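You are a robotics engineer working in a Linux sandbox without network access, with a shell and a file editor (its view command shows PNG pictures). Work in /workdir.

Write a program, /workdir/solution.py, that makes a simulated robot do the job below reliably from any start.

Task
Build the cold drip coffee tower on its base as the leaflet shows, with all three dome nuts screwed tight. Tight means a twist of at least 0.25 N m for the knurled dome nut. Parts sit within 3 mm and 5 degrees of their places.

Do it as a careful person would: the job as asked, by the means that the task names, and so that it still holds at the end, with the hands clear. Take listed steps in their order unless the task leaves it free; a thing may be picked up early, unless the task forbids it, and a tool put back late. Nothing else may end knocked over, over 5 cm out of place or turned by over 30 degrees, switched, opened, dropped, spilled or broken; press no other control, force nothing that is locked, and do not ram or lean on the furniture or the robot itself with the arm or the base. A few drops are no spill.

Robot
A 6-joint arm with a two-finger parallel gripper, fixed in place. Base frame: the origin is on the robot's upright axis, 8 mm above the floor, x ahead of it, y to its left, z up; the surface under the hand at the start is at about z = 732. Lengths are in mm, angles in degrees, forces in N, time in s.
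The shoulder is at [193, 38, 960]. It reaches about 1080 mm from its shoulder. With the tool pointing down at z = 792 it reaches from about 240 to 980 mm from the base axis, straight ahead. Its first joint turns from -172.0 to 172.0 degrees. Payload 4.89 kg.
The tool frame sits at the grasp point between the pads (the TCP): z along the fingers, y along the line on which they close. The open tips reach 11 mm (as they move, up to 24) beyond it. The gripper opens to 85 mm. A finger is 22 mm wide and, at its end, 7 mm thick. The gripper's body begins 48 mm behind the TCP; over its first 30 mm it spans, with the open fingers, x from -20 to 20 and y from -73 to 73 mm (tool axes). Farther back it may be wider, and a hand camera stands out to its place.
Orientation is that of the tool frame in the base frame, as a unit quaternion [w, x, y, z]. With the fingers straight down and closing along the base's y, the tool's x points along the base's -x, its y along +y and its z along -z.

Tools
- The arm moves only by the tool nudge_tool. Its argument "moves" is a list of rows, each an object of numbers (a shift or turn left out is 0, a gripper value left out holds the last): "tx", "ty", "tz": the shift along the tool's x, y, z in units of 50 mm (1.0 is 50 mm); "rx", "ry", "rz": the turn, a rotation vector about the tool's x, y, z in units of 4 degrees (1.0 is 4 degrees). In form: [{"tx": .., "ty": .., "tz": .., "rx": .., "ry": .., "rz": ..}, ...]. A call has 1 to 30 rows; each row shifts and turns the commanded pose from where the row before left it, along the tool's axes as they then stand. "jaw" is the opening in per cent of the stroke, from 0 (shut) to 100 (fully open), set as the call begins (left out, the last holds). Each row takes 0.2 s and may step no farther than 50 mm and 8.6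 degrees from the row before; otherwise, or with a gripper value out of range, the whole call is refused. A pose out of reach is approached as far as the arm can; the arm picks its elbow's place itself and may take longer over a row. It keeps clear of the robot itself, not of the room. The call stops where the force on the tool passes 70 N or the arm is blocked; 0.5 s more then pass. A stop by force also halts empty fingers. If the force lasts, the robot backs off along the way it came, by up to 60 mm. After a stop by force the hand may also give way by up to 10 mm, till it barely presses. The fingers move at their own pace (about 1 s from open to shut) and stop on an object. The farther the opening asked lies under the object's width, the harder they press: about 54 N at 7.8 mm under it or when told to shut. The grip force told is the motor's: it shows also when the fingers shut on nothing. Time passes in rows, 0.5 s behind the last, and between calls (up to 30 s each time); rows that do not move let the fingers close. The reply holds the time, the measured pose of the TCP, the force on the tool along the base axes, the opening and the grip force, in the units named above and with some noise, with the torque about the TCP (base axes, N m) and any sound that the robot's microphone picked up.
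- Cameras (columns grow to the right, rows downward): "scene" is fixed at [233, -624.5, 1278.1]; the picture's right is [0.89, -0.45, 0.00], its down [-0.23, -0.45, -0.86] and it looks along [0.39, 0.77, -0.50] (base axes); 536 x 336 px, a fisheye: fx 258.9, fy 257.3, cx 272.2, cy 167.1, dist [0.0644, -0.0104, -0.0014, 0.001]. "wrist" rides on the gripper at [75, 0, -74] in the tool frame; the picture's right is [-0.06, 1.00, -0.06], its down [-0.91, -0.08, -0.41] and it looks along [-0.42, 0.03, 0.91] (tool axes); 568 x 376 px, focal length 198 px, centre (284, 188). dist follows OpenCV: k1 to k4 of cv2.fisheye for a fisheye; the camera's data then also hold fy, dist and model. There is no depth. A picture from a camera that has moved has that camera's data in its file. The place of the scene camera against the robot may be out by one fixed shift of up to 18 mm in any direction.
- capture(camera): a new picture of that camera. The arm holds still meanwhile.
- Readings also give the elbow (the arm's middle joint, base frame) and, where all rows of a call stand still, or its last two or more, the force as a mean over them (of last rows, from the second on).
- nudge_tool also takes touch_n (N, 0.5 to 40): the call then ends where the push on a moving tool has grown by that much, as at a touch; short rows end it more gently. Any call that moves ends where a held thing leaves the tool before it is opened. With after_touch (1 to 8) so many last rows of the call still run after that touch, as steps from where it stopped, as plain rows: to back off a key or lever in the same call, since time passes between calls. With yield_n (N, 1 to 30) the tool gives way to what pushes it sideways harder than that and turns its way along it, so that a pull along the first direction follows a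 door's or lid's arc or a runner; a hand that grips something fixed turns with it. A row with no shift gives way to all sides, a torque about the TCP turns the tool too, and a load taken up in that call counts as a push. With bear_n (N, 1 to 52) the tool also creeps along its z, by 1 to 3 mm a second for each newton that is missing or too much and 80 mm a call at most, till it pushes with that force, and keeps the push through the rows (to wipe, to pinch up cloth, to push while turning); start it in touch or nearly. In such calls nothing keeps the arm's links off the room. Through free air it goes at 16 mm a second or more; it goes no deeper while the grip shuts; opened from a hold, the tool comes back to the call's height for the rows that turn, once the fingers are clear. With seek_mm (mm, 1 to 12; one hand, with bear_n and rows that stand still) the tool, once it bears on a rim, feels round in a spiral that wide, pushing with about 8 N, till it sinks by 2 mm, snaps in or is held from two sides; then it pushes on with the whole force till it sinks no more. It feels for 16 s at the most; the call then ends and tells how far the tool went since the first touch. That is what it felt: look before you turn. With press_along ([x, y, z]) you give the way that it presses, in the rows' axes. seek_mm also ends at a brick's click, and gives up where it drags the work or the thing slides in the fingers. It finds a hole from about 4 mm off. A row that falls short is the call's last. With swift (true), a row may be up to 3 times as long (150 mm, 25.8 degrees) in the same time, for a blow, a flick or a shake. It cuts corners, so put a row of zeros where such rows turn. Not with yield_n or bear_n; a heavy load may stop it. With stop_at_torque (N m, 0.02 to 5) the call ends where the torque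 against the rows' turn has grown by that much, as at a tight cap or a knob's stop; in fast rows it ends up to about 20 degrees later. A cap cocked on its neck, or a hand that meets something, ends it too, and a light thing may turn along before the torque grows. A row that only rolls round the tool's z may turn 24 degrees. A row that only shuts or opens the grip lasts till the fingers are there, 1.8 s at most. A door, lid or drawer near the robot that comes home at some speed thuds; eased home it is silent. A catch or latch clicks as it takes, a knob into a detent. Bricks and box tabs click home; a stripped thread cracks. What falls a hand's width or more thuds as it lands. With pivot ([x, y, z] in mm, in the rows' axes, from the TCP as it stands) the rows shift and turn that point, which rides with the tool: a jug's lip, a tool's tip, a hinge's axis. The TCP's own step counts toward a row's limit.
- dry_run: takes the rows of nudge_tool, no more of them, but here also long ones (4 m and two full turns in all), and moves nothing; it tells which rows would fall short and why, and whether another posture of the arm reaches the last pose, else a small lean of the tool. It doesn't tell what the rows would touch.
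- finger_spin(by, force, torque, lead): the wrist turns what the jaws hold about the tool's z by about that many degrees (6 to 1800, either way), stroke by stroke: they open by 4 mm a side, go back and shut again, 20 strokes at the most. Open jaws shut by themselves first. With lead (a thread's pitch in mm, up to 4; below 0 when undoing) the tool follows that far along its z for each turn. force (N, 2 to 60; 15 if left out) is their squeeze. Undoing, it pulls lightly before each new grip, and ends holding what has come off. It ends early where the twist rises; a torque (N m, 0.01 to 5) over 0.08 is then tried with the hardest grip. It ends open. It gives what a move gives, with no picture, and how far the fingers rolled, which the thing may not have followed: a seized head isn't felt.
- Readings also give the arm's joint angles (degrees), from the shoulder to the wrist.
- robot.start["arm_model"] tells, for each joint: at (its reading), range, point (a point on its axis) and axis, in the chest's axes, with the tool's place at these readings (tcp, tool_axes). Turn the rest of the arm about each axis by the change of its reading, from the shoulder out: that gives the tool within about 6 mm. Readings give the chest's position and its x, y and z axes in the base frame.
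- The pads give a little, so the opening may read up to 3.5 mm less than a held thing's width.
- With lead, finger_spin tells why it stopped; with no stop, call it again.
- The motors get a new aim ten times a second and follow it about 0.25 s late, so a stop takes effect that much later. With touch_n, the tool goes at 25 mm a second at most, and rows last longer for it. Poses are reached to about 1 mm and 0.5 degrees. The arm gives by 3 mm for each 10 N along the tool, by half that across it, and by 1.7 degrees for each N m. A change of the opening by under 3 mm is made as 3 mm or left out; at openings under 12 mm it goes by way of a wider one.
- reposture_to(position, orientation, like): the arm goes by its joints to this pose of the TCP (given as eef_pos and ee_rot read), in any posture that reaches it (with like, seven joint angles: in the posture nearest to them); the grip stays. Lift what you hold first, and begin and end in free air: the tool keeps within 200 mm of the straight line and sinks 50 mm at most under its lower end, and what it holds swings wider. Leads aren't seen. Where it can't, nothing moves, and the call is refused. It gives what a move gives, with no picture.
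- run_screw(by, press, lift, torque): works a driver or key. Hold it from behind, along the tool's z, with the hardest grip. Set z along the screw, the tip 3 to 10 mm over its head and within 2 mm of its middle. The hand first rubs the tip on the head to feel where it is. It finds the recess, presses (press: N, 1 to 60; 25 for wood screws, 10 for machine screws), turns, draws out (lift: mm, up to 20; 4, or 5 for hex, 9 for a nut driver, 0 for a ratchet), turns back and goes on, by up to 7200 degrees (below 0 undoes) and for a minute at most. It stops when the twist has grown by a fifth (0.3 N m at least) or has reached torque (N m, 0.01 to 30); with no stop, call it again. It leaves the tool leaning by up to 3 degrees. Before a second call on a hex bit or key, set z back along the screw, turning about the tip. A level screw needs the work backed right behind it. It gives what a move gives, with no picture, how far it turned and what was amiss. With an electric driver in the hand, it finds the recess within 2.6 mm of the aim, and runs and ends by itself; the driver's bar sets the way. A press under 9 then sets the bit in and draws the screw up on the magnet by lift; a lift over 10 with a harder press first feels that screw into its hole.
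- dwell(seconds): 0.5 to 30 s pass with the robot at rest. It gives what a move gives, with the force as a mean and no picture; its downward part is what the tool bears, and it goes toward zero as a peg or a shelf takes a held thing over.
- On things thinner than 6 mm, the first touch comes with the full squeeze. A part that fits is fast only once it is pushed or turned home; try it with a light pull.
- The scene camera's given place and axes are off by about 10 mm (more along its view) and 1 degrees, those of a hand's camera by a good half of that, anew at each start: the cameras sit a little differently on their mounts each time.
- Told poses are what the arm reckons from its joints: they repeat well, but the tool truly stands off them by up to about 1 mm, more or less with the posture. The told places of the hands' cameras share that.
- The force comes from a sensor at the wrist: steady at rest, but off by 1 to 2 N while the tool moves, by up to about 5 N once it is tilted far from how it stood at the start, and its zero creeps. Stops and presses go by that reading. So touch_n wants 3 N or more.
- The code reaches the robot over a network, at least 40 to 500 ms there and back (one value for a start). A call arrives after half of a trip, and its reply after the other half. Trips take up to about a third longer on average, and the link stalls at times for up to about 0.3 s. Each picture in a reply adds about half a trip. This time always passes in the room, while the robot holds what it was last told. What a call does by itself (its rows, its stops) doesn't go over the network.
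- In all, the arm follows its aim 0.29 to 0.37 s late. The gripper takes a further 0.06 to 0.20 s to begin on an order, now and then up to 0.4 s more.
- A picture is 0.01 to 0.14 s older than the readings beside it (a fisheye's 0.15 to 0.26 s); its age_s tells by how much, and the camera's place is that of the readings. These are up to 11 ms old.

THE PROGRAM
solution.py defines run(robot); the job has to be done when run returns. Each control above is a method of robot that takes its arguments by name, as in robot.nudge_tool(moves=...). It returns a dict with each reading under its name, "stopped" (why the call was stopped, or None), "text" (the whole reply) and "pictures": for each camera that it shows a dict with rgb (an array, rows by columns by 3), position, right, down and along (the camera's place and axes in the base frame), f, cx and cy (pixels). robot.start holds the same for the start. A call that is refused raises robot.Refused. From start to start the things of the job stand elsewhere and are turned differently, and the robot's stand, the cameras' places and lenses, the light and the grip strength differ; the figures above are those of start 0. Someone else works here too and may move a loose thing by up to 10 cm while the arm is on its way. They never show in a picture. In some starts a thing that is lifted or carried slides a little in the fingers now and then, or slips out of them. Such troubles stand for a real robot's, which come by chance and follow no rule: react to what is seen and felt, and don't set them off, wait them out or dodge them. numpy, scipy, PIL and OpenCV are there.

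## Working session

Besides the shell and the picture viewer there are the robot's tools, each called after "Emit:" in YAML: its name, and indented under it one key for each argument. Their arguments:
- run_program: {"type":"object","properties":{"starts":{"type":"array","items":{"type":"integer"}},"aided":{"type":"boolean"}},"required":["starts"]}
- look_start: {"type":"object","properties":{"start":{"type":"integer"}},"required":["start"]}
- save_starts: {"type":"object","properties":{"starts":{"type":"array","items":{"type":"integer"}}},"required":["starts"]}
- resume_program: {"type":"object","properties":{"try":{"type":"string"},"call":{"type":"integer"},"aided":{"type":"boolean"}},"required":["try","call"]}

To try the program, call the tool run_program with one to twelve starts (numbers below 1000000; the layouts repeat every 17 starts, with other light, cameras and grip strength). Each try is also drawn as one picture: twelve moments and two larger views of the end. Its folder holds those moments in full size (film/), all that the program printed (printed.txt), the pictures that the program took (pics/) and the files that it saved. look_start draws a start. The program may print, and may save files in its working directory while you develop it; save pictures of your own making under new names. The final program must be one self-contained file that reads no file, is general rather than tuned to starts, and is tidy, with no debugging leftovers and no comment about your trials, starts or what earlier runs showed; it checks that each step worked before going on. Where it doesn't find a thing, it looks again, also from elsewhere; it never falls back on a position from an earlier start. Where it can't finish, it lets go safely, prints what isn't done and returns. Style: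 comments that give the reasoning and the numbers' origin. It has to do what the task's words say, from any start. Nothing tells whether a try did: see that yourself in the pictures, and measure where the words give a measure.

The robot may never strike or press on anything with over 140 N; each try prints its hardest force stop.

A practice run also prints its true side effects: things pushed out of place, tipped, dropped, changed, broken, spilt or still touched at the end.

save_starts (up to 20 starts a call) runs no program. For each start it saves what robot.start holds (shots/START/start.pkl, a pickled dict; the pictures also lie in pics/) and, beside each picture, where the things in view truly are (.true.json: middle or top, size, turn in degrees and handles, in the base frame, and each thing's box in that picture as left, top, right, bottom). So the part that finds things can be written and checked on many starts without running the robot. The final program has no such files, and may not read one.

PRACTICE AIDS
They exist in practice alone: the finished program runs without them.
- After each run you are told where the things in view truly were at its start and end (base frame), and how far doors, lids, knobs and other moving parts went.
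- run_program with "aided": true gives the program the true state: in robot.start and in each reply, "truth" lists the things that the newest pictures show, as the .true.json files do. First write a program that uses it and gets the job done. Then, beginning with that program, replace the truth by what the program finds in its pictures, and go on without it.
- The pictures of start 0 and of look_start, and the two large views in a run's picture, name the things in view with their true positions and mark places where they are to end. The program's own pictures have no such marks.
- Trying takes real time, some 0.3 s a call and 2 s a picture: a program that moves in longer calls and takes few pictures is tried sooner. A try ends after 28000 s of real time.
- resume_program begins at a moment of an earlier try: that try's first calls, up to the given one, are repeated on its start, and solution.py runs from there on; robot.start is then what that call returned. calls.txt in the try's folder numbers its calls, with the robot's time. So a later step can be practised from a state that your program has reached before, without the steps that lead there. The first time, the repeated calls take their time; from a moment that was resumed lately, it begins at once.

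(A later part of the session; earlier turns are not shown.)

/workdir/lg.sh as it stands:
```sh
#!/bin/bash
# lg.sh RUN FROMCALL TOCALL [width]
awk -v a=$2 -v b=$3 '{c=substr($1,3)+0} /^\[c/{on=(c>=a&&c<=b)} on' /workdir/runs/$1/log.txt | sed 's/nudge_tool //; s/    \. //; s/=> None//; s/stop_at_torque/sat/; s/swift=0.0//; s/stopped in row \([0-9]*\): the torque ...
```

Emit:
run_program:
  starts: [20,21,27,28,29,30,32,33]
  aided: true

```text
start 20: the program ran to its end; ended at 1238 s after 549 calls; force stops 0; side effects: none; picture: runs/028_start20/film.png
truly, at the start (base frame, mm): drip flask middle [697.0, -463.0, 770.0], turned -168.0 degrees; tower shelf middle [1015.0, -157.0, 743.0], turned 35.0 degrees; tower shelf middle [891.0, -72.0, 743.0], turned -165.0 degrees; coffee cylinder middle [598.0, -480.0, 765.0], turned 16.0 degrees; ceramic filter middle [873.0, -213.0, 774.0], turned 96.0 degrees; drip spreader middle [726.0, -124.0, 746.0], turned -60.0 degrees; tower pillar middle [670.0, -345.0, 767.0], turned -120.0 degrees; tower pillar middle [638.0, -264.0, 767.0], turned -86.0 degrees; tower pillar middle [583.0, -327.0, 767.0], turned -172.0 degrees; water vessel middle [545.0, -430.0, 774.0], turned -154.0 degrees; tower lid middle [468.0, -307.0, 751.0], turned 122.0 degrees; knurled dome nut middle [940.0, -305.0, 748.0], turned -135.0 degrees; knurled dome nut middle [601.0, -158.0, 748.0], turned 129.0 degrees; knurled dome nut middle [524.0, -270.0, 748.0], turned 14.0 degrees; filter lid middle [373.0, -361.0, 751.0], turned -156.0 degrees; filter cup middle [384.0, -447.0, 762.0], turned -157.0 degrees
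truly, at the end (base frame, mm): drip flask middle [797.0, -352.0, 783.0], turned 150.0 degrees; tower shelf middle [782.0, -346.0, 918.0], turned 71.0 degrees; tower shelf middle [800.0, -368.0, 847.0], turned -168.0 degrees; coffee cylinder middle [797.0, -353.0, 847.0], turned 51.0 degrees; ceramic filter middle [797.0, -353.0, 859.0], turned 88.0 degrees; drip spreader middle [797.0, -353.0, 878.0], turned -63.0 degrees; tower pillar middle [735.0, -331.0, 883.0], turned -119.0 degrees; tower pillar middle [846.0, -308.0, 883.0], turned -73.0 degrees; tower pillar middle [810.0, -415.0, 883.0], turned -163.0 degrees; water vessel middle [797.0, -351.0, 947.0], turned -136.0 degrees; tower lid middle [798.0, -351.0, 992.0], turned 135.0 degrees; knurled dome nut middle [735.0, -331.0, 935.0], turned 140.0 degrees; knurled dome nut middle [810.0, -415.0, 935.0], turned 9.0 degrees; knurled dome nut middle [845.0, -308.0, 935.0], turned -119.0 degrees; tower base middle [797.0, -352.0, 837.0], turned -168.0 degrees; drip tower leaflet middle [987.0, -491.0, 876.0], turned -147.0 degrees
The tower is built.
built 14 calls 549 pics 152 clock 1238 real 1461 cpu 74

start 21: the program ran to its end; ended at 2086 s after 886 calls; force stops 0; side effects: none; picture: runs/028_start21/film.png
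truly, at the start (base frame, mm): drip flask middle [838.0, -167.0, 767.0], turned -101.0 degrees; tower shelf middle [1014.0, 215.0, 739.0], turned -135.0 degrees; tower shelf middle [836.0, 292.0, 739.0], turned -3.0 degrees; coffee cylinder middle [906.0, -193.0, 761.0], turned -160.0 degrees; ceramic filter middle [815.0, 148.0, 771.0], turned 116.0 degrees; drip spreader middle [768.0, -224.0, 742.0], turned 49.0 degrees; tower pillar middle [788.0, -50.0, 764.0], turned -140.0 degrees; tower pillar middle [672.0, -97.0, 764.0], turned -173.0 degrees; tower pillar middle [624.0, -49.0, 764.0], turned 121.0 degrees; water vessel middle [731.0, 29.0, 771.0], turned -44.0 degrees; tower lid middle [637.0, -191.0, 747.0], turned -79.0 degrees; knurled dome nut middle [752.0, 155.0, 744.0], turned -108.0 degrees; knurled dome nut middle [817.0, 82.0, 744.0], turned 78.0 degrees; knurled dome nut middle [588.0, -67.0, 744.0], turned 7.0 degrees
truly, at the end (base frame, mm): drip flask middle [875.0, -7.0, 781.0], turned -123.0 degrees; tower shelf middle [888.0, -17.0, 920.0], turned -125.0 degrees; tower shelf middle [875.0, 9.0, 847.0], turned -5.0 degrees; coffee cylinder middle [874.0, -7.0, 847.0], turned -123.0 degrees; ceramic filter middle [874.0, -7.0, 859.0], turned 123.0 degrees; drip spreader middle [874.0, -7.0, 878.0], turned 86.0 degrees; tower pillar middle [813.0, -36.0, 883.0], turned -120.0 degrees; tower pillar middle [929.0, -46.0, 883.0], turned -143.0 degrees; tower pillar middle [880.0, 59.0, 883.0], turned 149.0 degrees; water vessel middle [731.0, 29.0, 771.0], turned -44.0 degrees; tower lid middle [637.0, -191.0, 747.0], turned -79.0 degrees; knurled dome nut middle [929.0, -47.0, 938.0], turned 177.0 degrees; knurled dome nut middle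 [880.0, 59.0, 938.0], turned 78.0 degrees; knurled dome nut middle [813.0, -36.0, 938.0], turned -68.0 degrees; tower base middle [874.0, -8.0, 837.0], turned -125.0 degrees; drip tower leaflet middle [1175.0, -38.0, 860.0], turned -116.0 degrees
Setback: the shelf is not where it was seen
Setback: stopped on the way: stopped in row 5: the held thing left the tool; the commanded pose is now the measured one
Setback: the dome nut is not where it was seen
Setback: the dome nut does not sit in its place
Setback: the dome nut does not sit in its place
Setback: the dome nut does not sit in its place
Setback: the dome nut does not sit in its place
Setback: the dome nut does not sit in its place
Not done: the dome nut is not built in; the water vessel is not built in; the lid is not built in
built 11 calls 886 pics 285 clock 2086 real 2549 cpu 341

start 27: the program ran to its end; ended at 1514 s after 634 calls; force stops 0; side effects: none; picture: runs/028_start27/film.png
truly, at the start (base frame, mm): drip flask middle [667.0, -35.0, 772.0], turned 131.0 degrees; tower shelf middle [947.0, 170.0, 746.0], turned -132.0 degrees; tower shelf middle [800.0, 307.0, 746.0], turned -73.0 degrees; coffee cylinder middle [648.0, -200.0, 767.0], turned 56.0 degrees; ceramic filter middle [796.0, -155.0, 775.0], turned -160.0 degrees; drip spreader middle [668.0, 150.0, 749.0], turned -24.0 degrees; tower pillar middle [545.0, -6.0, 769.0], turned -155.0 degrees; tower pillar middle [524.0, 37.0, 769.0], turned 62.0 degrees; tower pillar middle [772.0, 170.0, 769.0], turned -62.0 degrees; water vessel middle [629.0, 73.0, 776.0], turned 26.0 degrees; tower lid middle [532.0, -71.0, 753.0], turned -179.0 degrees; knurled dome nut middle [692.0, -111.0, 751.0], turned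 -146.0 degrees; knurled dome nut middle [724.0, 158.0, 751.0], turned 114.0 degrees; knurled dome nut middle [564.0, -161.0, 751.0], turned 23.0 degrees; filter cup middle [530.0, -235.0, 767.0], turned -81.0 degrees; filter lid middle [435.0, -177.0, 755.0], turned -149.0 degrees
truly, at the end (base frame, mm): drip flask middle [845.0, 17.0, 785.0], turned 161.0 degrees; tower shelf middle [843.0, 3.0, 916.0], turned 171.0 degrees; tower shelf middle [860.0, 23.0, 847.0], turned -69.0 degrees; coffee cylinder middle [846.0, 18.0, 847.0], turned 41.0 degrees; ceramic filter middle [846.0, 18.0, 858.0], turned -156.0 degrees; drip spreader middle [846.0, 17.0, 877.0], turned -17.0 degrees; tower pillar middle [835.0, -45.0, 881.0], turned -134.0 degrees; tower pillar middle [796.0, 57.0, 881.0], turned 52.0 degrees; water vessel middle [845.0, 17.0, 944.0], turned 24.0 degrees; tower lid middle [844.0, 17.0, 987.0], turned -159.0 degrees; knurled dome nut middle [903.0, 41.0, 932.0], turned 139.0 degrees; knurled dome nut middle [795.0, 57.0, 932.0], turned 0.0 degrees; knurled dome nut middle [836.0, -45.0, 932.0], turned -67.0 degrees; tower base middle [845.0, 18.0, 837.0], turned -68.0 degrees; drip tower leaflet middle [1025.0, -142.0, 881.0], turned -116.0 degrees
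Setback: the dome nut has slipped out of the fingers
The tower is built.
built 14 calls 634 pics 176 clock 1514 real 1925 cpu 174

start 28: the program ran to its end; ended at 1247 s after 576 calls; force stops 0; side effects: none; picture: runs/028_start28/film.png
truly, at the start (base frame, mm): drip flask middle [795.0, -220.0, 774.0], turned 17.0 degrees; tower shelf middle [1077.0, -17.0, 747.0], turned 70.0 degrees; tower shelf middle [959.0, 98.0, 747.0], turned -121.0 degrees; coffee cylinder middle [881.0, -321.0, 769.0], turned 131.0 degrees; ceramic filter middle [699.0, -77.0, 778.0], turned -69.0 degrees; drip spreader middle [648.0, -221.0, 750.0], turned -119.0 degrees; tower pillar middle [889.0, 181.0, 771.0], turned 61.0 degrees; tower pillar middle [747.0, -121.0, 771.0], turned 162.0 degrees; tower pillar middle [906.0, -12.0, 771.0], turned 37.0 degrees; water vessel middle [683.0, -333.0, 779.0], turned -118.0 degrees; tower lid middle [830.0, 56.0, 755.0], turned 177.0 degrees; knurled dome nut middle [680.0, -179.0, 752.0], turned -143.0 degrees; knurled dome nut middle [826.0, -99.0, 752.0], turned -89.0 degrees; knurled dome nut middle [1031.0, 219.0, 752.0], turned -139.0 degrees
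truly, at the end (base frame, mm): drip flask middle [832.0, -214.0, 789.0], turned -5.0 degrees; tower shelf middle [834.0, -198.0, 928.0], turned -8.0 degrees; tower shelf middle [844.0, -225.0, 855.0], turned -128.0 degrees; coffee cylinder middle [831.0, -214.0, 855.0], turned 165.0 degrees; drip spreader middle [831.0, -214.0, 887.0], turned 165.0 degrees; tower pillar middle [840.0, -147.0, 892.0], turned 15.0 degrees; tower pillar middle [884.0, -255.0, 892.0], turned 147.0 degrees; tower pillar middle [769.0, -239.0, 892.0], turned 1.0 degrees; water vessel middle [833.0, -214.0, 959.0], turned -103.0 degrees; tower lid middle [833.0, -214.0, 1005.0], turned 153.0 degrees; knurled dome nut middle [884.0, -256.0, 946.0], turned -133.0 degrees; knurled dome nut middle [769.0, -239.0, 946.0], turned -28.0 degrees; knurled dome nut middle [841.0, -147.0, 946.0], turned -159.0 degrees; tower base middle [831.0, -214.0, 845.0], turned -128.0 degrees; drip tower leaflet middle [1151.0, -266.0, 876.0], turned -126.0 degrees
The tower is built.
built 14 calls 576 pics 157 clock 1247 real 1723 cpu 109

start 29: the program ran to its end; ended at 2681 s after 1109 calls; force stops 0; side effects: tower base hangs over the edge; picture: runs/028_start29/film.png
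truly, at the start (base frame, mm): drip flask middle [793.0, 2.0, 769.0], turned -34.0 degrees; tower shelf middle [1069.0, 40.0, 744.0], turned -114.0 degrees; tower shelf middle [862.0, 119.0, 744.0], turned -120.0 degrees; coffee cylinder middle [767.0, -188.0, 764.0], turned 43.0 degrees; ceramic filter middle [563.0, -198.0, 773.0], turned -144.0 degrees; drip spreader middle [990.0, 183.0, 747.0], turned -160.0 degrees; tower pillar middle [923.0, 215.0, 766.0], turned 114.0 degrees; tower pillar middle [640.0, -115.0, 766.0], turned -35.0 degrees; tower pillar middle [743.0, 104.0, 766.0], turned -160.0 degrees; water vessel middle [659.0, -38.0, 773.0], turned -46.0 degrees; tower lid middle [677.0, -165.0, 751.0], turned 84.0 degrees; knurled dome nut middle [802.0, -256.0, 749.0], turned 80.0 degrees; knurled dome nut middle [921.0, 24.0, 749.0], turned -153.0 degrees; knurled dome nut middle [581.0, -101.0, 749.0], turned 166.0 degrees; filter lid middle [490.0, -373.0, 753.0], turned -163.0 degrees; filter cup middle [572.0, -416.0, 765.0], turned 179.0 degrees
truly, at the end (base frame, mm): drip flask middle [682.0, 52.0, 781.0], turned 122.0 degrees; tower shelf middle [664.0, 61.0, 907.0], turned 60.0 degrees; tower shelf middle [666.0, 60.0, 841.0], turned 61.0 degrees; coffee cylinder middle [679.0, 53.0, 841.0], turned -146.0 degrees; ceramic filter middle [679.0, 53.0, 852.0], turned 63.0 degrees; drip spreader middle [678.0, 54.0, 870.0], turned 56.0 degrees; tower pillar middle [626.0, 83.0, 872.0], turned -81.0 degrees; tower pillar middle [732.0, 84.0, 875.0], turned -144.0 degrees; tower pillar middle [679.0, -8.0, 875.0], turned 27.0 degrees; water vessel middle [656.0, -41.0, 773.0], turned -44.0 degrees; tower lid middle [677.0, -165.0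, 751.0], turned 84.0 degrees; knurled dome nut middle [678.0, -7.0, 925.0], turned 77.0 degrees; knurled dome nut middle [730.0, 85.0, 925.0], turned -18.0 degrees; knurled dome nut middle [625.0, 84.0, 922.0], turned 110.0 degrees; tower base middle [680.0, 52.0, 832.0], turned 60.0 degrees; black grading screen middle [1095.0, 270.0, 752.0], turned -152.0 degrees
Setback: stopped on the way: stopped in row 15: the held thing left the tool; the commanded pose is now the measured one
Setback: the drip spreader is not where it was seen
Setback: the drip spreader is not where it was seen
Setback: the drip spreader is not where it was seen
Setback: the dome nut does not sit in its place
Setback: the dome nut is not where it was seen
Setback: the dome nut is not where it was seen
Setback: the dome nut is not where it was seen
Setback: the dome nut is not where it was seen
Setback: the dome nut is not where it was seen
Setback: the dome nut is not where it was seen
Not done: the dome nut is not built in; the water vessel is not built in; the lid is not built in
built 11 calls 1109 pics 362 clock 2681 real 3885 cpu 1333

start 30: the program ran to its end; ended at 1094 s after 542 calls; force stops 0; side effects: none; picture: runs/028_start30/film.png
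truly, at the start (base frame, mm): drip flask middle [588.0, -459.0, 775.0], turned -102.0 degrees; tower shelf middle [868.0, -161.0, 748.0], turned 13.0 degrees; tower shelf middle [793.0, -2.0, 748.0], turned -146.0 degrees; coffee cylinder middle [613.0, -155.0, 770.0], turned -36.0 degrees; ceramic filter middle [459.0, -433.0, 779.0], turned 180.0 degrees; drip spreader middle [367.0, -252.0, 751.0], turned -107.0 degrees; tower pillar middle [601.0, -335.0, 772.0], turned 3.0 degrees; tower pillar middle [395.0, -382.0, 772.0], turned -125.0 degrees; tower pillar middle [670.0, -110.0, 772.0], turned 11.0 degrees; water vessel middle [504.0, -505.0, 779.0], turned 11.0 degrees; tower lid middle [527.0, -356.0, 756.0], turned 136.0 degrees; knurled dome nut middle [631.0, -87.0, 753.0], turned 71.0 degrees; knurled dome nut middle [486.0, -314.0, 753.0], turned -104.0 degrees; knurled dome nut middle [554.0, -233.0, 753.0], turned -10.0 degrees; tower base middle [714.0, -281.0, 844.0], turned -122.0 degrees; thumb nut middle [914.0, 129.0, 750.0], turned -111.0 degrees
truly, at the end (base frame, mm): drip flask middle [705.0, -264.0, 789.0], turned -161.0 degrees; tower shelf middle [718.0, -253.0, 926.0], turned -49.0 degrees; tower shelf middle [709.0, -280.0, 854.0], turned -169.0 degrees; coffee cylinder middle [707.0, -265.0, 854.0], turned -94.0 degrees; drip spreader middle [707.0, -264.0, 885.0], turned -126.0 degrees; tower pillar middle [643.0, -243.0, 890.0], turned -54.0 degrees; tower pillar middle [756.0, -221.0, 890.0], turned -140.0 degrees; tower pillar middle [719.0, -328.0, 890.0], turned -42.0 degrees; water vessel middle [706.0, -264.0, 955.0], turned 36.0 degrees; tower lid middle [707.0, -264.0, 1001.0], turned 149.0 degrees; knurled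 dome nut middle [718.0, -329.0, 943.0], turned 145.0 degrees; knurled dome nut middle [643.0, -243.0, 943.0], turned 21.0 degrees; knurled dome nut middle [755.0, -220.0, 943.0], turned 93.0 degrees; tower base middle [706.0, -264.0, 844.0], turned -169.0 degrees; drip tower leaflet middle [808.0, -541.0, 882.0], turned -147.0 degrees
The tower is built.
built 14 calls 542 pics 151 clock 1094 real 1437 cpu 71

start 32: the program ran to its end; ended at 1423 s after 657 calls; force stops 0; side effects: none; picture: runs/028_start32/film.png
truly, at the start (base frame, mm): drip flask middle [707.0, -220.0, 772.0], turned 138.0 degrees; tower shelf middle [1072.0, 72.0, 743.0], turned -39.0 degrees; tower shelf middle [923.0, 172.0, 743.0], turned -115.0 degrees; coffee cylinder middle [906.0, -356.0, 767.0], turned 128.0 degrees; ceramic filter middle [882.0, 40.0, 777.0], turned 174.0 degrees; drip spreader middle [799.0, -173.0, 746.0], turned -70.0 degrees; tower pillar middle [804.0, 65.0, 769.0], turned 68.0 degrees; tower pillar middle [690.0, -13.0, 769.0], turned -38.0 degrees; tower pillar middle [611.0, -88.0, 769.0], turned -162.0 degrees; water vessel middle [829.0, -259.0, 777.0], turned -37.0 degrees; tower lid middle [663.0, -142.0, 752.0], turned 50.0 degrees; knurled dome nut middle [1062.0, -85.0, 749.0], turned 134.0 degrees; knurled dome nut middle [595.0, -181.0, 749.0], turned 83.0 degrees; knurled dome nut middle [784.0, -10.0, 749.0], turned 20.0 degrees; filter lid middle [525.0, -254.0, 751.0], turned -154.0 degrees; filter cup middle [557.0, -357.0, 762.0], turned -95.0 degrees
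truly, at the end (base frame, mm): drip flask middle [828.0, -208.0, 787.0], turned 137.0 degrees; tower shelf middle [843.0, -216.0, 936.0], turned -117.0 degrees; tower shelf middle [812.0, -217.0, 858.0], turned 123.0 degrees; coffee cylinder middle [827.0, -207.0, 858.0], turned 74.0 degrees; drip spreader middle [827.0, -207.0, 891.0], turned -110.0 degrees; tower pillar middle [824.0, -137.0, 897.0], turned 26.0 degrees; tower pillar middle [890.0, -241.0, 897.0], turned -68.0 degrees; tower pillar middle [767.0, -247.0, 897.0], turned 166.0 degrees; water vessel middle [828.0, -208.0, 967.0], turned -33.0 degrees; tower lid middle [827.0, -209.0, 1017.0], turned 51.0 degrees; knurled dome nut middle [823.0, -137.0, 954.0], turned 44.0 degrees; knurled dome nut middle [767.0, -248.0, 954.0], turned 52.0 degrees; knurled dome nut middle [890.0, -241.0, 954.0], turned -19.0 degrees; tower base middle [827.0, -209.0, 847.0], turned -117.0 degrees
Setback: the coffee cylinder is not where it was seen
The tower is built.
built 14 calls 657 pics 188 clock 1423 real 1969 cpu 302

start 33: the program ran to its end; ended at 1429 s after 745 calls; force stops 0; side effects: none; picture: runs/028_start33/film.png
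truly, at the start (base frame, mm): drip flask middle [821.0, -52.0, 766.0], turned -78.0 degrees; tower shelf middle [1075.0, -68.0, 739.0], turned 44.0 degrees; tower shelf middle [960.0, 112.0, 739.0], turned -114.0 degrees; coffee cylinder middle [797.0, -356.0, 761.0], turned 33.0 degrees; ceramic filter middle [860.0, 17.0, 770.0], turned 172.0 degrees; drip spreader middle [955.0, -38.0, 742.0], turned -179.0 degrees; tower pillar middle [691.0, -258.0, 763.0], turned -169.0 degrees; tower pillar middle [985.0, 20.0, 763.0], turned 110.0 degrees; tower pillar middle [882.0, -366.0, 763.0], turned 73.0 degrees; water vessel middle [679.0, -94.0, 770.0], turned 63.0 degrees; tower lid middle [839.0, -273.0, 747.0], turned -68.0 degrees; knurled dome nut middle [742.0, -177.0, 744.0], turned 55.0 degrees; knurled dome nut middle [619.0, -191.0, 744.0], turned -5.0 degrees; knurled dome nut middle [775.0, 56.0, 744.0], turned 73.0 degrees; filter lid middle [508.0, -299.0, 747.0], turned -94.0 degrees
truly, at the end (base frame, mm): drip flask middle [864.0, -114.0, 780.0], turned -40.0 degrees; tower shelf middle [849.0, -106.0, 918.0], turned 63.0 degrees; tower shelf middle [864.0, -130.0, 845.0], turned -176.0 degrees; coffee cylinder middle [864.0, -114.0, 845.0], turned 44.0 degrees; drip spreader middle [863.0, -115.0, 877.0], turned -162.0 degrees; tower pillar middle [919.0, -76.0, 882.0], turned -112.0 degrees; tower pillar middle [868.0, -179.0, 882.0], turned 132.0 degrees; tower pillar middle [804.0, -83.0, 882.0], turned 114.0 degrees; water vessel middle [863.0, -113.0, 947.0], turned 70.0 degrees; tower lid middle [863.0, -113.0, 993.0], turned -55.0 degrees; knurled dome nut middle [868.0, -179.0, 935.0], turned 10.0 degrees; knurled dome nut middle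 [919.0, -76.0, 935.0], turned -32.0 degrees; knurled dome nut middle [804.0, -84.0, 935.0], turned 17.0 degrees; tower base middle [864.0, -113.0, 835.0], turned -56.0 degrees; drip tower leaflet middle [1125.0, -317.0, 859.0], turned -122.0 degrees
The tower is built.
built 14 calls 745 pics 156 clock 1429 real 2551 cpu 86
```

```bash
cd /workdir && cat > tw.py <<'EOF'
import sys,re,glob
for d in sorted(glob.glob('/workdir/runs/'+sys.argv[1]+'*')):
    on=False;print(d.split('/')[-1])
    for l in open(d+'/log.txt'):
        if 'MARK tighten' in l: on=True;o=[];c=l.split()[0]
        m=re.search(r'-> \[.*?, .*?, (.*?)\] F \[.*?, .*?, (.*?)\] T \[.*?, .*?, (.*?)\] o (\S+) (\S+)',l)
        if on and m: o.append([float(x) for x in m.groups()])
        if on and '] tighten' in l:
            on=False;k=max(i for i,x in enumerate(o) if x[4]<3);o=o[k+1:]
            print(' ',c[1:],'g%.0f F%.0f dz%.1f do%.1f'%(o[0][4],max(x[1] for x in o),o[0][0]-min(x[0] for x in o),max(x[3] for x in o)-min(x[3] for x in o)),' '.join('%d'%round(100*x[2]) for x in o[1:]),'=',l.split('=>')[1].strip())
        if '] screw_down' in l: print('  --')
EOF
python3 tw.py 028 | cut -c1-130
```

```text
028_start20
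  c334 g49 F13 dz1.3 do0.9 -3 11 7 -4 15 23 27 38 43 = 0.41
  --
  c404 g56 F20 dz0.8 do0.9 -2 5 16 21 26 35 47 = 0.36
  --
  c478 g49 F22 dz0.4 do0.0 0 14 18 37 46 = 0.39
  --
028_start21
  c452 g57 F13 dz0.2 do0.3 -1 15 24 34 44 = 0.35
  --
  c521 g50 F13 dz0.1 do0.0 1 19 37 41 = 0.36
  --
  c630 g38 F18 dz0.7 do0.8 2 14 20 20 33 42 52 = 0.41
  --
  c693 g39 F10 dz0.3 do0.5 -6 37 51 = 0.34
  --
  c752 g57 F12 dz0.5 do0.5 -8 52 75 = 0.49
  --
  c811 g40 F12 dz0.7 do0.5 -4 43 50 = 0.41
  --
  c870 g50 F13 dz1.5 do0.8 -28 12 35 49 48 = 0.46
  --
028_start27
  c410 g42 F18 dz0.3 do0.0 -4 11 19 26 25 32 46 = 0.33
  --
  c487 g43 F19 dz0.5 do0.3 9 20 26 25 41 35 = 0.36
  --
  c560 g42 F22 dz0.1 do0.0 7 21 25 41 49 = 0.43
  --
028_start28
  c352 g59 F19 dz0.9 do0.9 0 21 29 6 6 32 35 41 36 = 0.34
  --
  c429 g47 F20 dz1.3 do0.9 -2 14 11 15 27 32 43 51 = 0.43
  --
  c503 g60 F12 dz1.2 do0.9 -8 20 8 19 26 33 42 53 = 0.41
  --
028_start29
  c587 g36 F23 dz0.6 do0.4 2 20 23 37 33 40 34 36 26 29 27 28 25 31 26 23 26 28 28 19 = 0.31
  c613 g35 F18 dz0.3 do0.4 2 30 34 41 39 = 0.36
  --
  c729 g37 F17 dz0.1 do0.4 2 40 24 42 36 = 0.36
  --
  c813 g37 F9 dz0.3 do0.4 3 27 40 26 21 27 27 27 29 28 23 26 17 30 34 32 29 23 27 30 = 0.31
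  c839 g35 F18 dz0.5 do0.0 6 28 22 30 36 38 = 0.37
  --
028_start30
  c329 g50 F22 dz0.3 do0.0 3 30 25 31 37 38 = 0.37
  --
  c398 g58 F42 dz0.4 do0.4 5 20 25 35 30 33 50 31 44 39 = 0.37
  --
  c470 g58 F32 dz0.7 do0.9 8 13 22 33 33 26 48 44 = 0.42
  --
028_start32
  c454 g52 F12 dz0.5 do0.3 -3 15 23 31 44 = 0.33
  --
  c520 g43 F12 dz0.5 do0.0 -12 40 58 = 0.41
  --
  c587 g54 F13 dz1.2 do1.5 -13 19 8 4 24 35 45 = 0.34
  --
028_start33
  c358 g31 F14 dz4.2 do0.3 -4 6 8 11 16 20 24 = 0.19
  c375 g31 F6 dz1.0 do1.1 -5 23 36 28 27 21 14 9 6 -4 14 36 31 27 13 17 11 4 -4 10 = 0.32
  c401 g30 F6 dz0.8 do1.1 -2 31 32 27 20 17 10 5 -2 13 34 32 = 0.33
  --
  c480 g32 F10 dz1.6 do1.1 -2 25 32 35 25 23 19 8 8 1 1 = 0
  c497 g31 F6 dz1.0 do1.1 5 22 19 13 8 0 4 26 34 29 23 19 14 9 4 1 26 39 26 24 = 0.28
  c523 g30 F5 dz0.5 do1.1 7 32 27 21 14 10 4 -2 7 34 33 = 0.34
  --
  c598 g31 F10 dz2.5 do1.1 -1 18 27 32 30 23 21 19 11 7 -4 4 27 37 28 26 15 7 11 3 = 0.30
  c624 g30 F5 dz0.7 do1.1 20 22 17 9 5 -7 14 35 29 27 22 16 11 5 -3 10 34 26 27 23 = 0.29
  c650 g31 F5 dz0.4 do1.1 4 19 14 9 7 -5 8 = 0
  c663 g31 F5 dz0.9 do1.1 8 32 25 22 16 10 6 -1 1 26 36 27 13 19 11 8 0 -2 26 38 = 0.28
  --
```

```bash
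cd /workdir && grep -n "!!\|MARK add_part\|set_aside\|make_way\|\] tow\|plan_tow" runs/028_start29/log.txt | grep -v "take Setback\|add_part Setback: the .* is not where" | cut -c1-190 | sed 's/  */ /g' | tail -42
```

```text
796:[c629 p211 t1355] !! add_part Setback: the dome nut does not sit in its place
832:[c669 p230 t1438] MARK add_part 669 built 9
833:[c669 p230 t1438] plan_tow => (0, grip(h-35 t45 w16.6), (30)) 
845:[c681 p232 t1502] tow => None 
926:[c745 p243 t1646] MARK add_part 745 built 10
929:[c745 p243 t1646] plan_tow => (0, grip(h51 t45 w16.6), (base@[856.21 -27.86 738.94] lean0.0 yaw131.13 err[0.2 0.1 0.9] tilt0, base@[854.2 -31.06 738.94] lean0.0 yaw130.46 err[-1.8 -3.1
940:[c756 p245 t1692] tow => None 
941:[c756 p245 t1692] make_way (dome nut@[921.29 24.39 738.81] lean0.0 err[-0.7 -0.6 0.8] tilt0) => None 
1059:[c856 p256 t1897] MARK add_part 856 built 11
1066:[c861 p258 t1918] !! locate Setback: the dome nut is not where it was seen
1068:[c861 p258 t1918] !! set_aside Setback: the dome nut is not where it was seen
1069:[c861 p258 t1918] !! make_way Setback: the dome nut is not where it was seen
1098:[c896 p275 t1983] MARK add_part 896 built 11
1105:[c902 p277 t2027] !! locate Setback: the dome nut is not where it was seen
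1136:[c938 p294 t2096] MARK add_part 938 built 11
1138:[c938 p294 t2096] plan_tow => (0, grip(h10 t45 w16.6), (15)) 
1149:[c949 p296 t2159] tow => None 
1150:[c949 p296 t2159] make_way (dome nut@[864.04 -37.38 751.46] lean90.0 err[ 67. -70.4 -162.5] tilt0) => None 
1158:[c954 p298 t2192] !! locate Setback: the dome nut is not where it was seen
1160:[c954 p298 t2192] !! set_aside Setback: the dome nut is not where it was seen
1161:[c954 p298 t2192] !! make_way Setback: the dome nut is not where it was seen
1190:[c989 p315 t2252] MARK add_part 989 built 11
1192:[c989 p315 t2252] plan_tow => (0, grip(h-6 t45 w16.6), (9)) 
1203:[c1000 p317 t2314] tow => None 
1204:[c1000 p317 t2314] make_way (dome nut@[783.76 -80.63 751.12] lean90.0 err[ 54.8 -38.6 -162.9] tilt0) => None 
1212:[c1005 p319 t2347] !! locate Setback: the dome nut is not where it was seen
1214:[c1005 p319 t2347] !! set_aside Setback: the dome nut is not where it was seen
1215:[c1005 p319 t2347] !! make_way Setback: the dome nut is not where it was seen
1245:[c1041 p336 t2420] MARK add_part 1041 built 11
1247:[c1041 p336 t2420] plan_tow => (0, grip(h-14 t45 w16.6), (9)) 
1258:[c1052 p338 t2483] tow => None 
1259:[c1052 p338 t2483] make_way (dome nut@[776.05 -56.93 751.37] lean90.0 err[ 72. -33.9 -162.6] tilt0) => None 
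1267:[c1057 p340 t2513] !! locate Setback: the dome nut is not where it was seen
1269:[c1057 p340 t2513] !! set_aside Setback: the dome nut is not where it was seen
1270:[c1057 p340 t2513] !! make_way Setback: the dome nut is not where it was seen
1299:[c1092 p357 t2581] MARK add_part 1092 built 11
1301:[c1092 p357 t2581] plan_tow => (0, grip(h-14 t45 w16.6), (9)) 
1312:[c1103 p359 t2645] tow => None 
1313:[c1103 p359 t2645] make_way (dome nut@[793.55 58.8 751.1 ] lean90.0 err[ 63.5 -26.2 -162.9] tilt2) => None 
1321:[c1108 p361 t2677] !! locate Setback: the dome nut is not where it was seen
1323:[c1108 p361 t2677] !! set_aside Setback: the dome nut is not where it was seen
1324:[c1108 p361 t2677] !! make_way Setback: the dome nut is not where it was seen
```

```bash
cd /workdir && ./lg.sh 028_start29 619 669 150 | grep -v "moves=" ; echo; ./lg.sh 028_start29 856 896 150 | grep -v "moves="; echo; ./lg.sh 028_start21 636 700 150 | grep -v "moves="
```

```text
[c620 p209 t1337] tighten => 0.36 
[c623 p209 t1341] screw_down => 0.36 
[c629 p211 t1355] recheck_base => True base@[ 946.03 -106.37 739.1 ] lean0.1 yaw124.86 err[ 0. -0.4 1.1] tilt0 m0.75
[c629 p211 t1355] seen? dome nut@[1006.78 -102.13 914.3 ] lean0.0 err[86.8 58.9 0.3] tilt0 m0.19
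[c629 p211 t1355] on_tower 
[c629 p211 t1355] !! add_part Setback: the dome nut does not sit in its place
[c630 p211 t1360] back_off 
[c664 p228 t1419] recheck_base => True base@[ 946.31 -106.39 738.98] lean0.1 yaw124.70 err[ 0.3 -0.4 1. ] tilt0 m0.68
[c664 p228 t1419] survey (1) => (17) 
 base base@[ 946.31 -106.39 738.98] lean0.1 yaw124.70 err[ 0.3 -0.4 1. ] tilt0 k0.924 mount [ 3.01 -1.76 0.49 -0.02 0.17 0.27]
[c669 p230 t1438] recheck_base => True base@[ 946.17 -106.47 738.76] lean0.1 yaw124.79 err[ 0.2 -0.5 0.8] tilt0 m0.61
[c669 p230 t1438] seen? dome nut@[1005.98 -101.48 912.42] lean0.0 err[86. 59.5 -1.6] tilt0 m0.16
[c669 p230 t1438] on_tower 
[c669 p230 t1438] lying => (366) 
[c669 p230 t1438] find_parts 
 lid@[ 678.29 -165.61 738.81] lean0.0 err[ 1.3 -0.6 0.8] tilt0
 dome nut@[921.29 24.39 738.81] lean0.0 err[0.3 0.4 0.8] tilt0
 dome nut@[ 803.29 -256.61 738.81] lean0.0 err[ 1.3 -0.6 0.8] tilt0
 water vessel@[660.29 -38.61 738.81] lean0.0 err[-0.7 -0.6 0.8] tilt0
 dome nut@[1001.33 -38.86 750.13] lean90.0 err[ 80.3 -62.9 12.1] tilt0
[c669 p230 t1438] MARK add_part 669 built 9
[c669 p230 t1438] plan_tow => (0 grip(h-35 t45 w16.6) (30)) 

[c856 p256 t1897] recheck_base => True base@[776.99 -32.78 739.18] lean0.0 yaw169.99 err[-0. 0.2 1.2] tilt0 m0.63
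[c856 p256 t1897] seen? dome nut@[716.64 -22.26 914.91] lean0.2 err[-0.4 -0.3 0.9] tilt0 m0.84
[c856 p256 t1897] on_tower => dome nut@[716.64 -22.26 914.91] lean0.2 err[-0.4 -0.3 0.9] tilt0 rel [ 66.23 0.12 190.19] off [-0.23 -0.07 0.46]
[c856 p256 t1897] add_part 
[c856 p256 t1897] MARK add_part 856 built 11
[c856 p256 t1897] plan => (inf None None) 
[c856 p256 t1897] plan => (27.36 grip(h-129 t-52 w22.5) -30.00) 
[c861 p258 t1918] seen? dome nut@[1011.59 -61.46 750.23] lean90.0 err[ 195.6 -75.5 -163.8] tilt0 m0.17
[c861 p258 t1918] !! locate Setback: the dome nut is not where it was seen
[c861 p258 t1918] !! take Setback: the dome nut is not where it was seen
[c861 p258 t1918] !! set_aside Setback: the dome nut is not where it was seen
[c861 p258 t1918] !! make_way Setback: the dome nut is not where it was seen
[c861 p258 t1918] !! add_part Setback: the dome nut is not where it was seen
[c862 p258 t1922] back_off 
[c896 p275 t1983] recheck_base => True base@[776.98 -32.76 739.86] lean0.0 yaw170.15 err[-0. 0.2 1.9] tilt0 m0.72
[c896 p275 t1983] survey (1) => (17) 
 base base@[776.98 -32.76 739.86] lean0.0 yaw170.15 err[-0. 0.2 1.9] tilt0 k0.924 mount [ 3.01 -1.76 0.49 -0.02 0.17 0.27]
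[c896 p275 t1983] lying => (468) 
[c896 p275 t1983] find_parts 
 lid@[ 678.29 -165.61 738.81] lean0.0 err[ 1.3 -0.6 0.8] tilt0
 water vessel@[660.29 -38.61 738.81] lean0.0 err[-0.7 -0.6 0.8] tilt0
 dome nut@[943.98 279.24 739.86] lean0.0 err[ 128. 265.2 -174.1] tilt0
[c896 p275 t1983] MARK add_part 896 built 11
[c896 p275 t1983] plan => (14.80 grip(h18 t6 w22.5) -9.85) 

[c639 p198 t1500] tighten => 0.41 
[c642 p198 t1505] screw_down => 0.41 
[c648 p200 t1516] recheck_base => True base@[873.9 -7.16 731.95] lean0.2 yaw84.87 err[-0.1 0.8 -1. ] tilt0 m0.62
[c648 p200 t1516] seen? dome nut@[813.33 -35.76 927.05] lean0.1 err[0.3 0.2 1. ] tilt0 m0.62
[c648 p200 t1516] on_tower => dome nut@[813.33 -35.76 927.05] lean0.1 err[0.3 0.2 1. ] tilt0 rel [-32.87 57.24 192.24] off [-0.07 0.13 2.57]
[c648 p200 t1516] !! add_part Setback: the dome nut does not sit in its place
[c649 p200 t1521] back_off 
[c683 p217 t1590] recheck_base => True base@[874.18 -7.1 731.74] lean0.2 yaw84.63 err[ 0.2 0.9 -1.3] tilt0 m0.56
[c683 p217 t1590] survey (1.30) => (17) 
 base base@[874.18 -7.1 731.74] lean0.2 yaw84.63 err[ 0.2 0.9 -1.3] tilt0 k1.015 mount [-2.63 3.51 -3.96 0.31 -0.21 -0.14]
[c688 p219 t1611] recheck_base => True base@[873.91 -7.06 731.48] lean0.2 yaw84.93 err[-0.1 0.9 -1.5] tilt0 m0.63
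[c688 p219 t1611] seen? dome nut@[813.48 -35.7 926.64] lean0.1 err[0.5 0.3 0.6] tilt0 m0.65
[c688 p219 t1611] on_tower => dome nut@[813.48 -35.7 926.64] lean0.1 err[0.5 0.3 0.6] tilt0 rel [-32.76 57.36 192.25] off [-0.18 0.25 2.59]
[c688 p219 t1611] find_parts 
 lid@[ 636.54 -190.19 732.87] lean0.0 err[-0.5 0.8 -0.1] tilt0
 water vessel@[730.54 29.81 732.87] lean0.0 err[-0.5 0.8 -0.1] tilt0
[c688 p219 t1611] MARK add_part 688 built 11
[c688 p219 t1611] MARK screw_down 688 built 11
[c693 p219 t1631] MARK tighten 693 built 11
[c698 p219 t1640] tighten => 0.34 
[c700 p219 t1643] screw_down => 0.34 
```

```bash
cd /workdir && grep -B2 "travel\|held thing left" runs/028_start{21,27,29}/log.txt | grep -v "!!\|MARK" | sed 's/.*log.txt.//; s/  */ /g' | cut -c1-200 | head -14; grep "spreader" runs/028_start29/log.txt | grep -v "!!" | sed 's/  */ /g' | cut -c1-150 | head -30; echo; grep "dome nut" runs/028_start21/log.txt | grep -v "!!" | sed 's/  */ /g' | cut -c1-130 | awk '/lean(9|8)/ || /m0\.[0-4]/'; cat runs/028_*/log.txt | grep "on_tower  *=> [a-z]" | sed 's/.*=> \([a-z ]*\)@.*off \[\(.*\)\]/\1 \2/' | awk '{k=$1; z=$NF; n[k]++; s[k]+=z; if(!(k in lo)||z<lo[k])lo[k]=z; if(z<4&&z>hi[k])hi[k]=z} END{for(k in n) print k,n[k],lo[k],hi[k]}'
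```

```text
[c317 p118 t686] take => True grip(h10 t14 w24.4)
[c318 p118 t688] . nudge_tool moves=21 -> [981.7, 266.8, 887.8] F [0.0, -0.8, -0.5] T [0.08, -0.04, 0.04] o 0.0 39.5 stopped in row 5: the held thing left the tool; the commanded pose is now the measu
--
[c311 p103 t683] . nudge_tool moves=3 -> [691.8, -110.7, 767.0] F [-0.1, -0.5, 0.3] T [0.07, -0.02, -0.01] o 39.6 0.1 
[c312 p103 t686] . nudge_tool moves=2 jaw=0.0 -> [691.9, -110.8, 767.0] F [-0.2, -0.5, 0.4] T [0.06, -0.01, 0.0] o 23.1 70.2 
[c314 p104 t688] . nudge_tool moves=8 -> [691.7, -110.7, 796.9] F [0.1, -0.3, -0.5] T [0.02, 0.02, -0.02] o 0.0 18.4 stopped in row 8: the held thing left the tool; the commanded pose is now the measu
--
[c157 p59 t313] take => True grip(h11 t11 w43.4)
[c158 p59 t317] . nudge_tool moves=21 -> [961.2, 11.3, 977.6] F [0.0, -0.6, -0.5] T [0.06, 0.0, 0.04] o 0.0 16.3 stopped in row 15: the held thing left the tool; the commanded pose is now the measured
 drip spreader@[989.29 182.39 738.81] lean0.0 err[-0.7 -0.6 0.8] tilt0
[c150 p56 t305] seen? drip spreader@[989.95 183.14 738.32] lean0.0 err[-0.1 0.1 0.3] tilt0 m0.80
[c150 p56 t305] locate => drip spreader@[989.95 183.14 738.32] lean0.0 err[-0.1 0.1 0.3] tilt0 
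[c153 p57 t308] seen? drip spreader@[989.96 183.34 738.38] lean0.0 err[-0. 0.3 0.4] tilt0 m0.83
[c153 p57 t308] locate => drip spreader@[989.96 183.34 738.38] lean0.0 err[-0. 0.3 0.4] tilt0 
[c157 p59 t313] check_hold => None drip spreader@[989.99 183.05 768.12] lean0.0 err[-0. 0. 0.1] tilt0 m0.62 intool [ 2.5 -0. 25.6]
[c198 p78 t395] seen? drip spreader@[ 920.6 -111.22 861.64] lean0.0 err[166.6 -99.2 123.6] tilt0 m0.25
 drip spreader@[754.51 -12.4 755.43] lean180.0 err[ 0.5 -0.4 17.4] tilt0
[c203 p80 t438] seen? drip spreader@[755.23 -13.76 755.25] lean180.0 err[ 1.2 -1.8 17.3] tilt0 m0.69
[c203 p80 t438] locate => drip spreader@[755.23 -13.76 755.25] lean180.0 err[ 1.2 -1.8 17.3] tilt0 
[c206 p81 t441] seen? drip spreader@[753.86 -13.89 755.05] lean180.0 err[-0.1 -1.9 17.1] tilt0 m0.72
[c206 p81 t441] locate => drip spreader@[753.86 -13.89 755.05] lean180.0 err[-0.1 -1.9 17.1] tilt0 
[c214 p83 t451] check_hold => None drip spreader@[756.1 -13.59 791.79] lean169.9 err[ 2.1 0.4 23.8] tilt0 m0.93 intool [ 4.1 -0.3 5.9]
[c216 p84 t456] check_hold => None drip spreader@[746.32 -14.36 785.69] lean91.9 err[-14.7 -4.4 25.7] tilt100 m0.79 intool [ 3.7 -0.3 5.8]
[c219 p84 t462] set_aside (drip spreader@[754.51 -12.4 755.43] lean180.0 err[-6.5 -2.4 -4.6] tilt100, ()) => None 
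[c219 p84 t462] make_way (drip spreader@[754.51 -12.4 755.43] lean180.0 err[-6.5 -2.4 -4.6] tilt100) => None 
[c224 p86 t476] seen? drip spreader@[747.59 -2.82 760.46] lean90.0 err[-62.4 3.2 22.5] tilt0 m0.20
 drip spreader@[810.07 -5.52 755.4 ] lean180.0 err[ 0.1 0.5 17.4] tilt0
[c265 p105 t588] seen? drip spreader@[812.17 -7.17 755.33] lean180.0 err[ 2.2 -1.2 17.3] tilt0 m0.70
[c265 p105 t588] locate => drip spreader@[812.17 -7.17 755.33] lean180.0 err[ 2.2 -1.2 17.3] tilt0 
[c268 p106 t591] seen? drip spreader@[811.5 -5.93 755.22] lean180.0 err[ 1.5 0.1 17.2] tilt0 m0.67
[c268 p106 t591] locate => drip spreader@[811.5 -5.93 755.22] lean180.0 err[ 1.5 0.1 17.2] tilt0 
[c272 p108 t596] check_hold => None drip spreader@[812.72 -7.53 790.63] lean174.2 err[ 0.7 0.5 22.6] tilt0 m0.93 intool [ 3.4 -0.3 7.5]
[c274 p109 t600] check_hold => None drip spreader@[808.6 -14.27 784.91] lean90.1 err[ -3.4 -14.3 29.9] tilt96 m0.80 intool [ 3.4 -0.3 7.5]
[c279 p109 t610] set_aside (drip spreader@[810.07 -5.52 755.4 ] lean180.0 err[-1.9 -5.5 0.4] tilt96, ()) => None 
[c279 p109 t610] make_way (drip spreader@[810.07 -5.52 755.4 ] lean180.0 err[-1.9 -5.5 0.4] tilt96) => None 
[c284 p111 t625] seen? drip spreader@[807.14 -7.16 760.29] lean90.0 err[ -8.9 -54.2 22.3] tilt0 m0.15
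 drip spreader@[816.45 47.52 755.44] lean180.0 err[ 0.4 0.5 17.4] tilt0
[c325 p130 t729] seen? drip spreader@[817.83 46.68 755.29] lean180.0 err[ 1.8 -0.3 17.3] tilt0 m0.69
[c325 p130 t729] locate => drip spreader@[817.83 46.68 755.29] lean180.0 err[ 1.8 -0.3 17.3] tilt0 

[c540 p172 t1244] seen? dome nut@[977.89 419.4 732.91] lean0.0 err[ 96.9 360.4 -193.1] tilt0 m0.43
water 6 -0.33 0.58
pillar 24 -0.94 0.77
shelf 16 -0.44 0.38
flask 8 -0.27 0.96
lid 6 -0.38 0.95
drip 8 -0.96 0.02
coffee 8 -0.55 0.7
dome 55 -0.46 3.47
```

```bash
cd /workdir; cat > sl.py <<'EOF'
import sys,re,glob,numpy as np
for d in sorted(sum([glob.glob('/workdir/runs/'+a+'*') for a in sys.argv[1:]],[])):
    out=[];prev=None
    for l in open(d+'/log.txt'):
        m=re.search(r'locate .*=> (.*?)@',l)
        if m: prev=None;name=m[1].split()[-1]
        m=re.search(r'check_hold .*intool \[(.*?)\]',l)
        if m:
            v=np.array(m[1].split(),float)
            if prev is not None and np.linalg.norm(v-prev)>2: out.append('%s %s%s'%(l.split()[0][1:],name,(v-prev).round().astype(int).tolist()))
            prev=v
        if 'nudge_tool' in l and 'held thing left' in l: out.append('%s %s OUT'%(l.split()[0][1:],name))
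    if out: print(d.split('/')[-1],'; '.join(out))
EOF
python3 sl.py 016 017 022 023 028 | cut -c1-260
```

```text
016_start15 c168 spreader[0, 0, -4]; c294 shelf[2, 0, -2]; c303 shelf[5, 0, 3]
017_start21 c305 shelf OUT; c501 nut OUT
017_start33 c434 nut OUT
022_start19 c339 nut[0, 0, 2]
023_start20 c263 shelf[-2, 0, -2]; c306 shelf[-3, 0, -3]
023_start21 c84 shelf[0, 0, 4]
023_start24 c145 filter[-2, 0, -7]; c152 filter[-3, 0, -2]
023_start27 c382 nut OUT; c491 nut OUT
023_start29 c58 flask[1, 0, 6]; c521 shelf OUT
023_start32 c587 nut[20, 0, 15]; c589 nut[-3, 0, -1]
023_start33 c594 nut OUT; c596 nut OUT; c741 nut OUT
028_start21 c135 filter[0, 0, 2]; c318 shelf OUT
028_start27 c314 nut OUT; c594 vessel[0, 0, 2]
028_start29 c158 spreader OUT
028_start32 c350 shelf[-1, 7, 1]
028_start33 c195 pillar[1, 0, -3]
```

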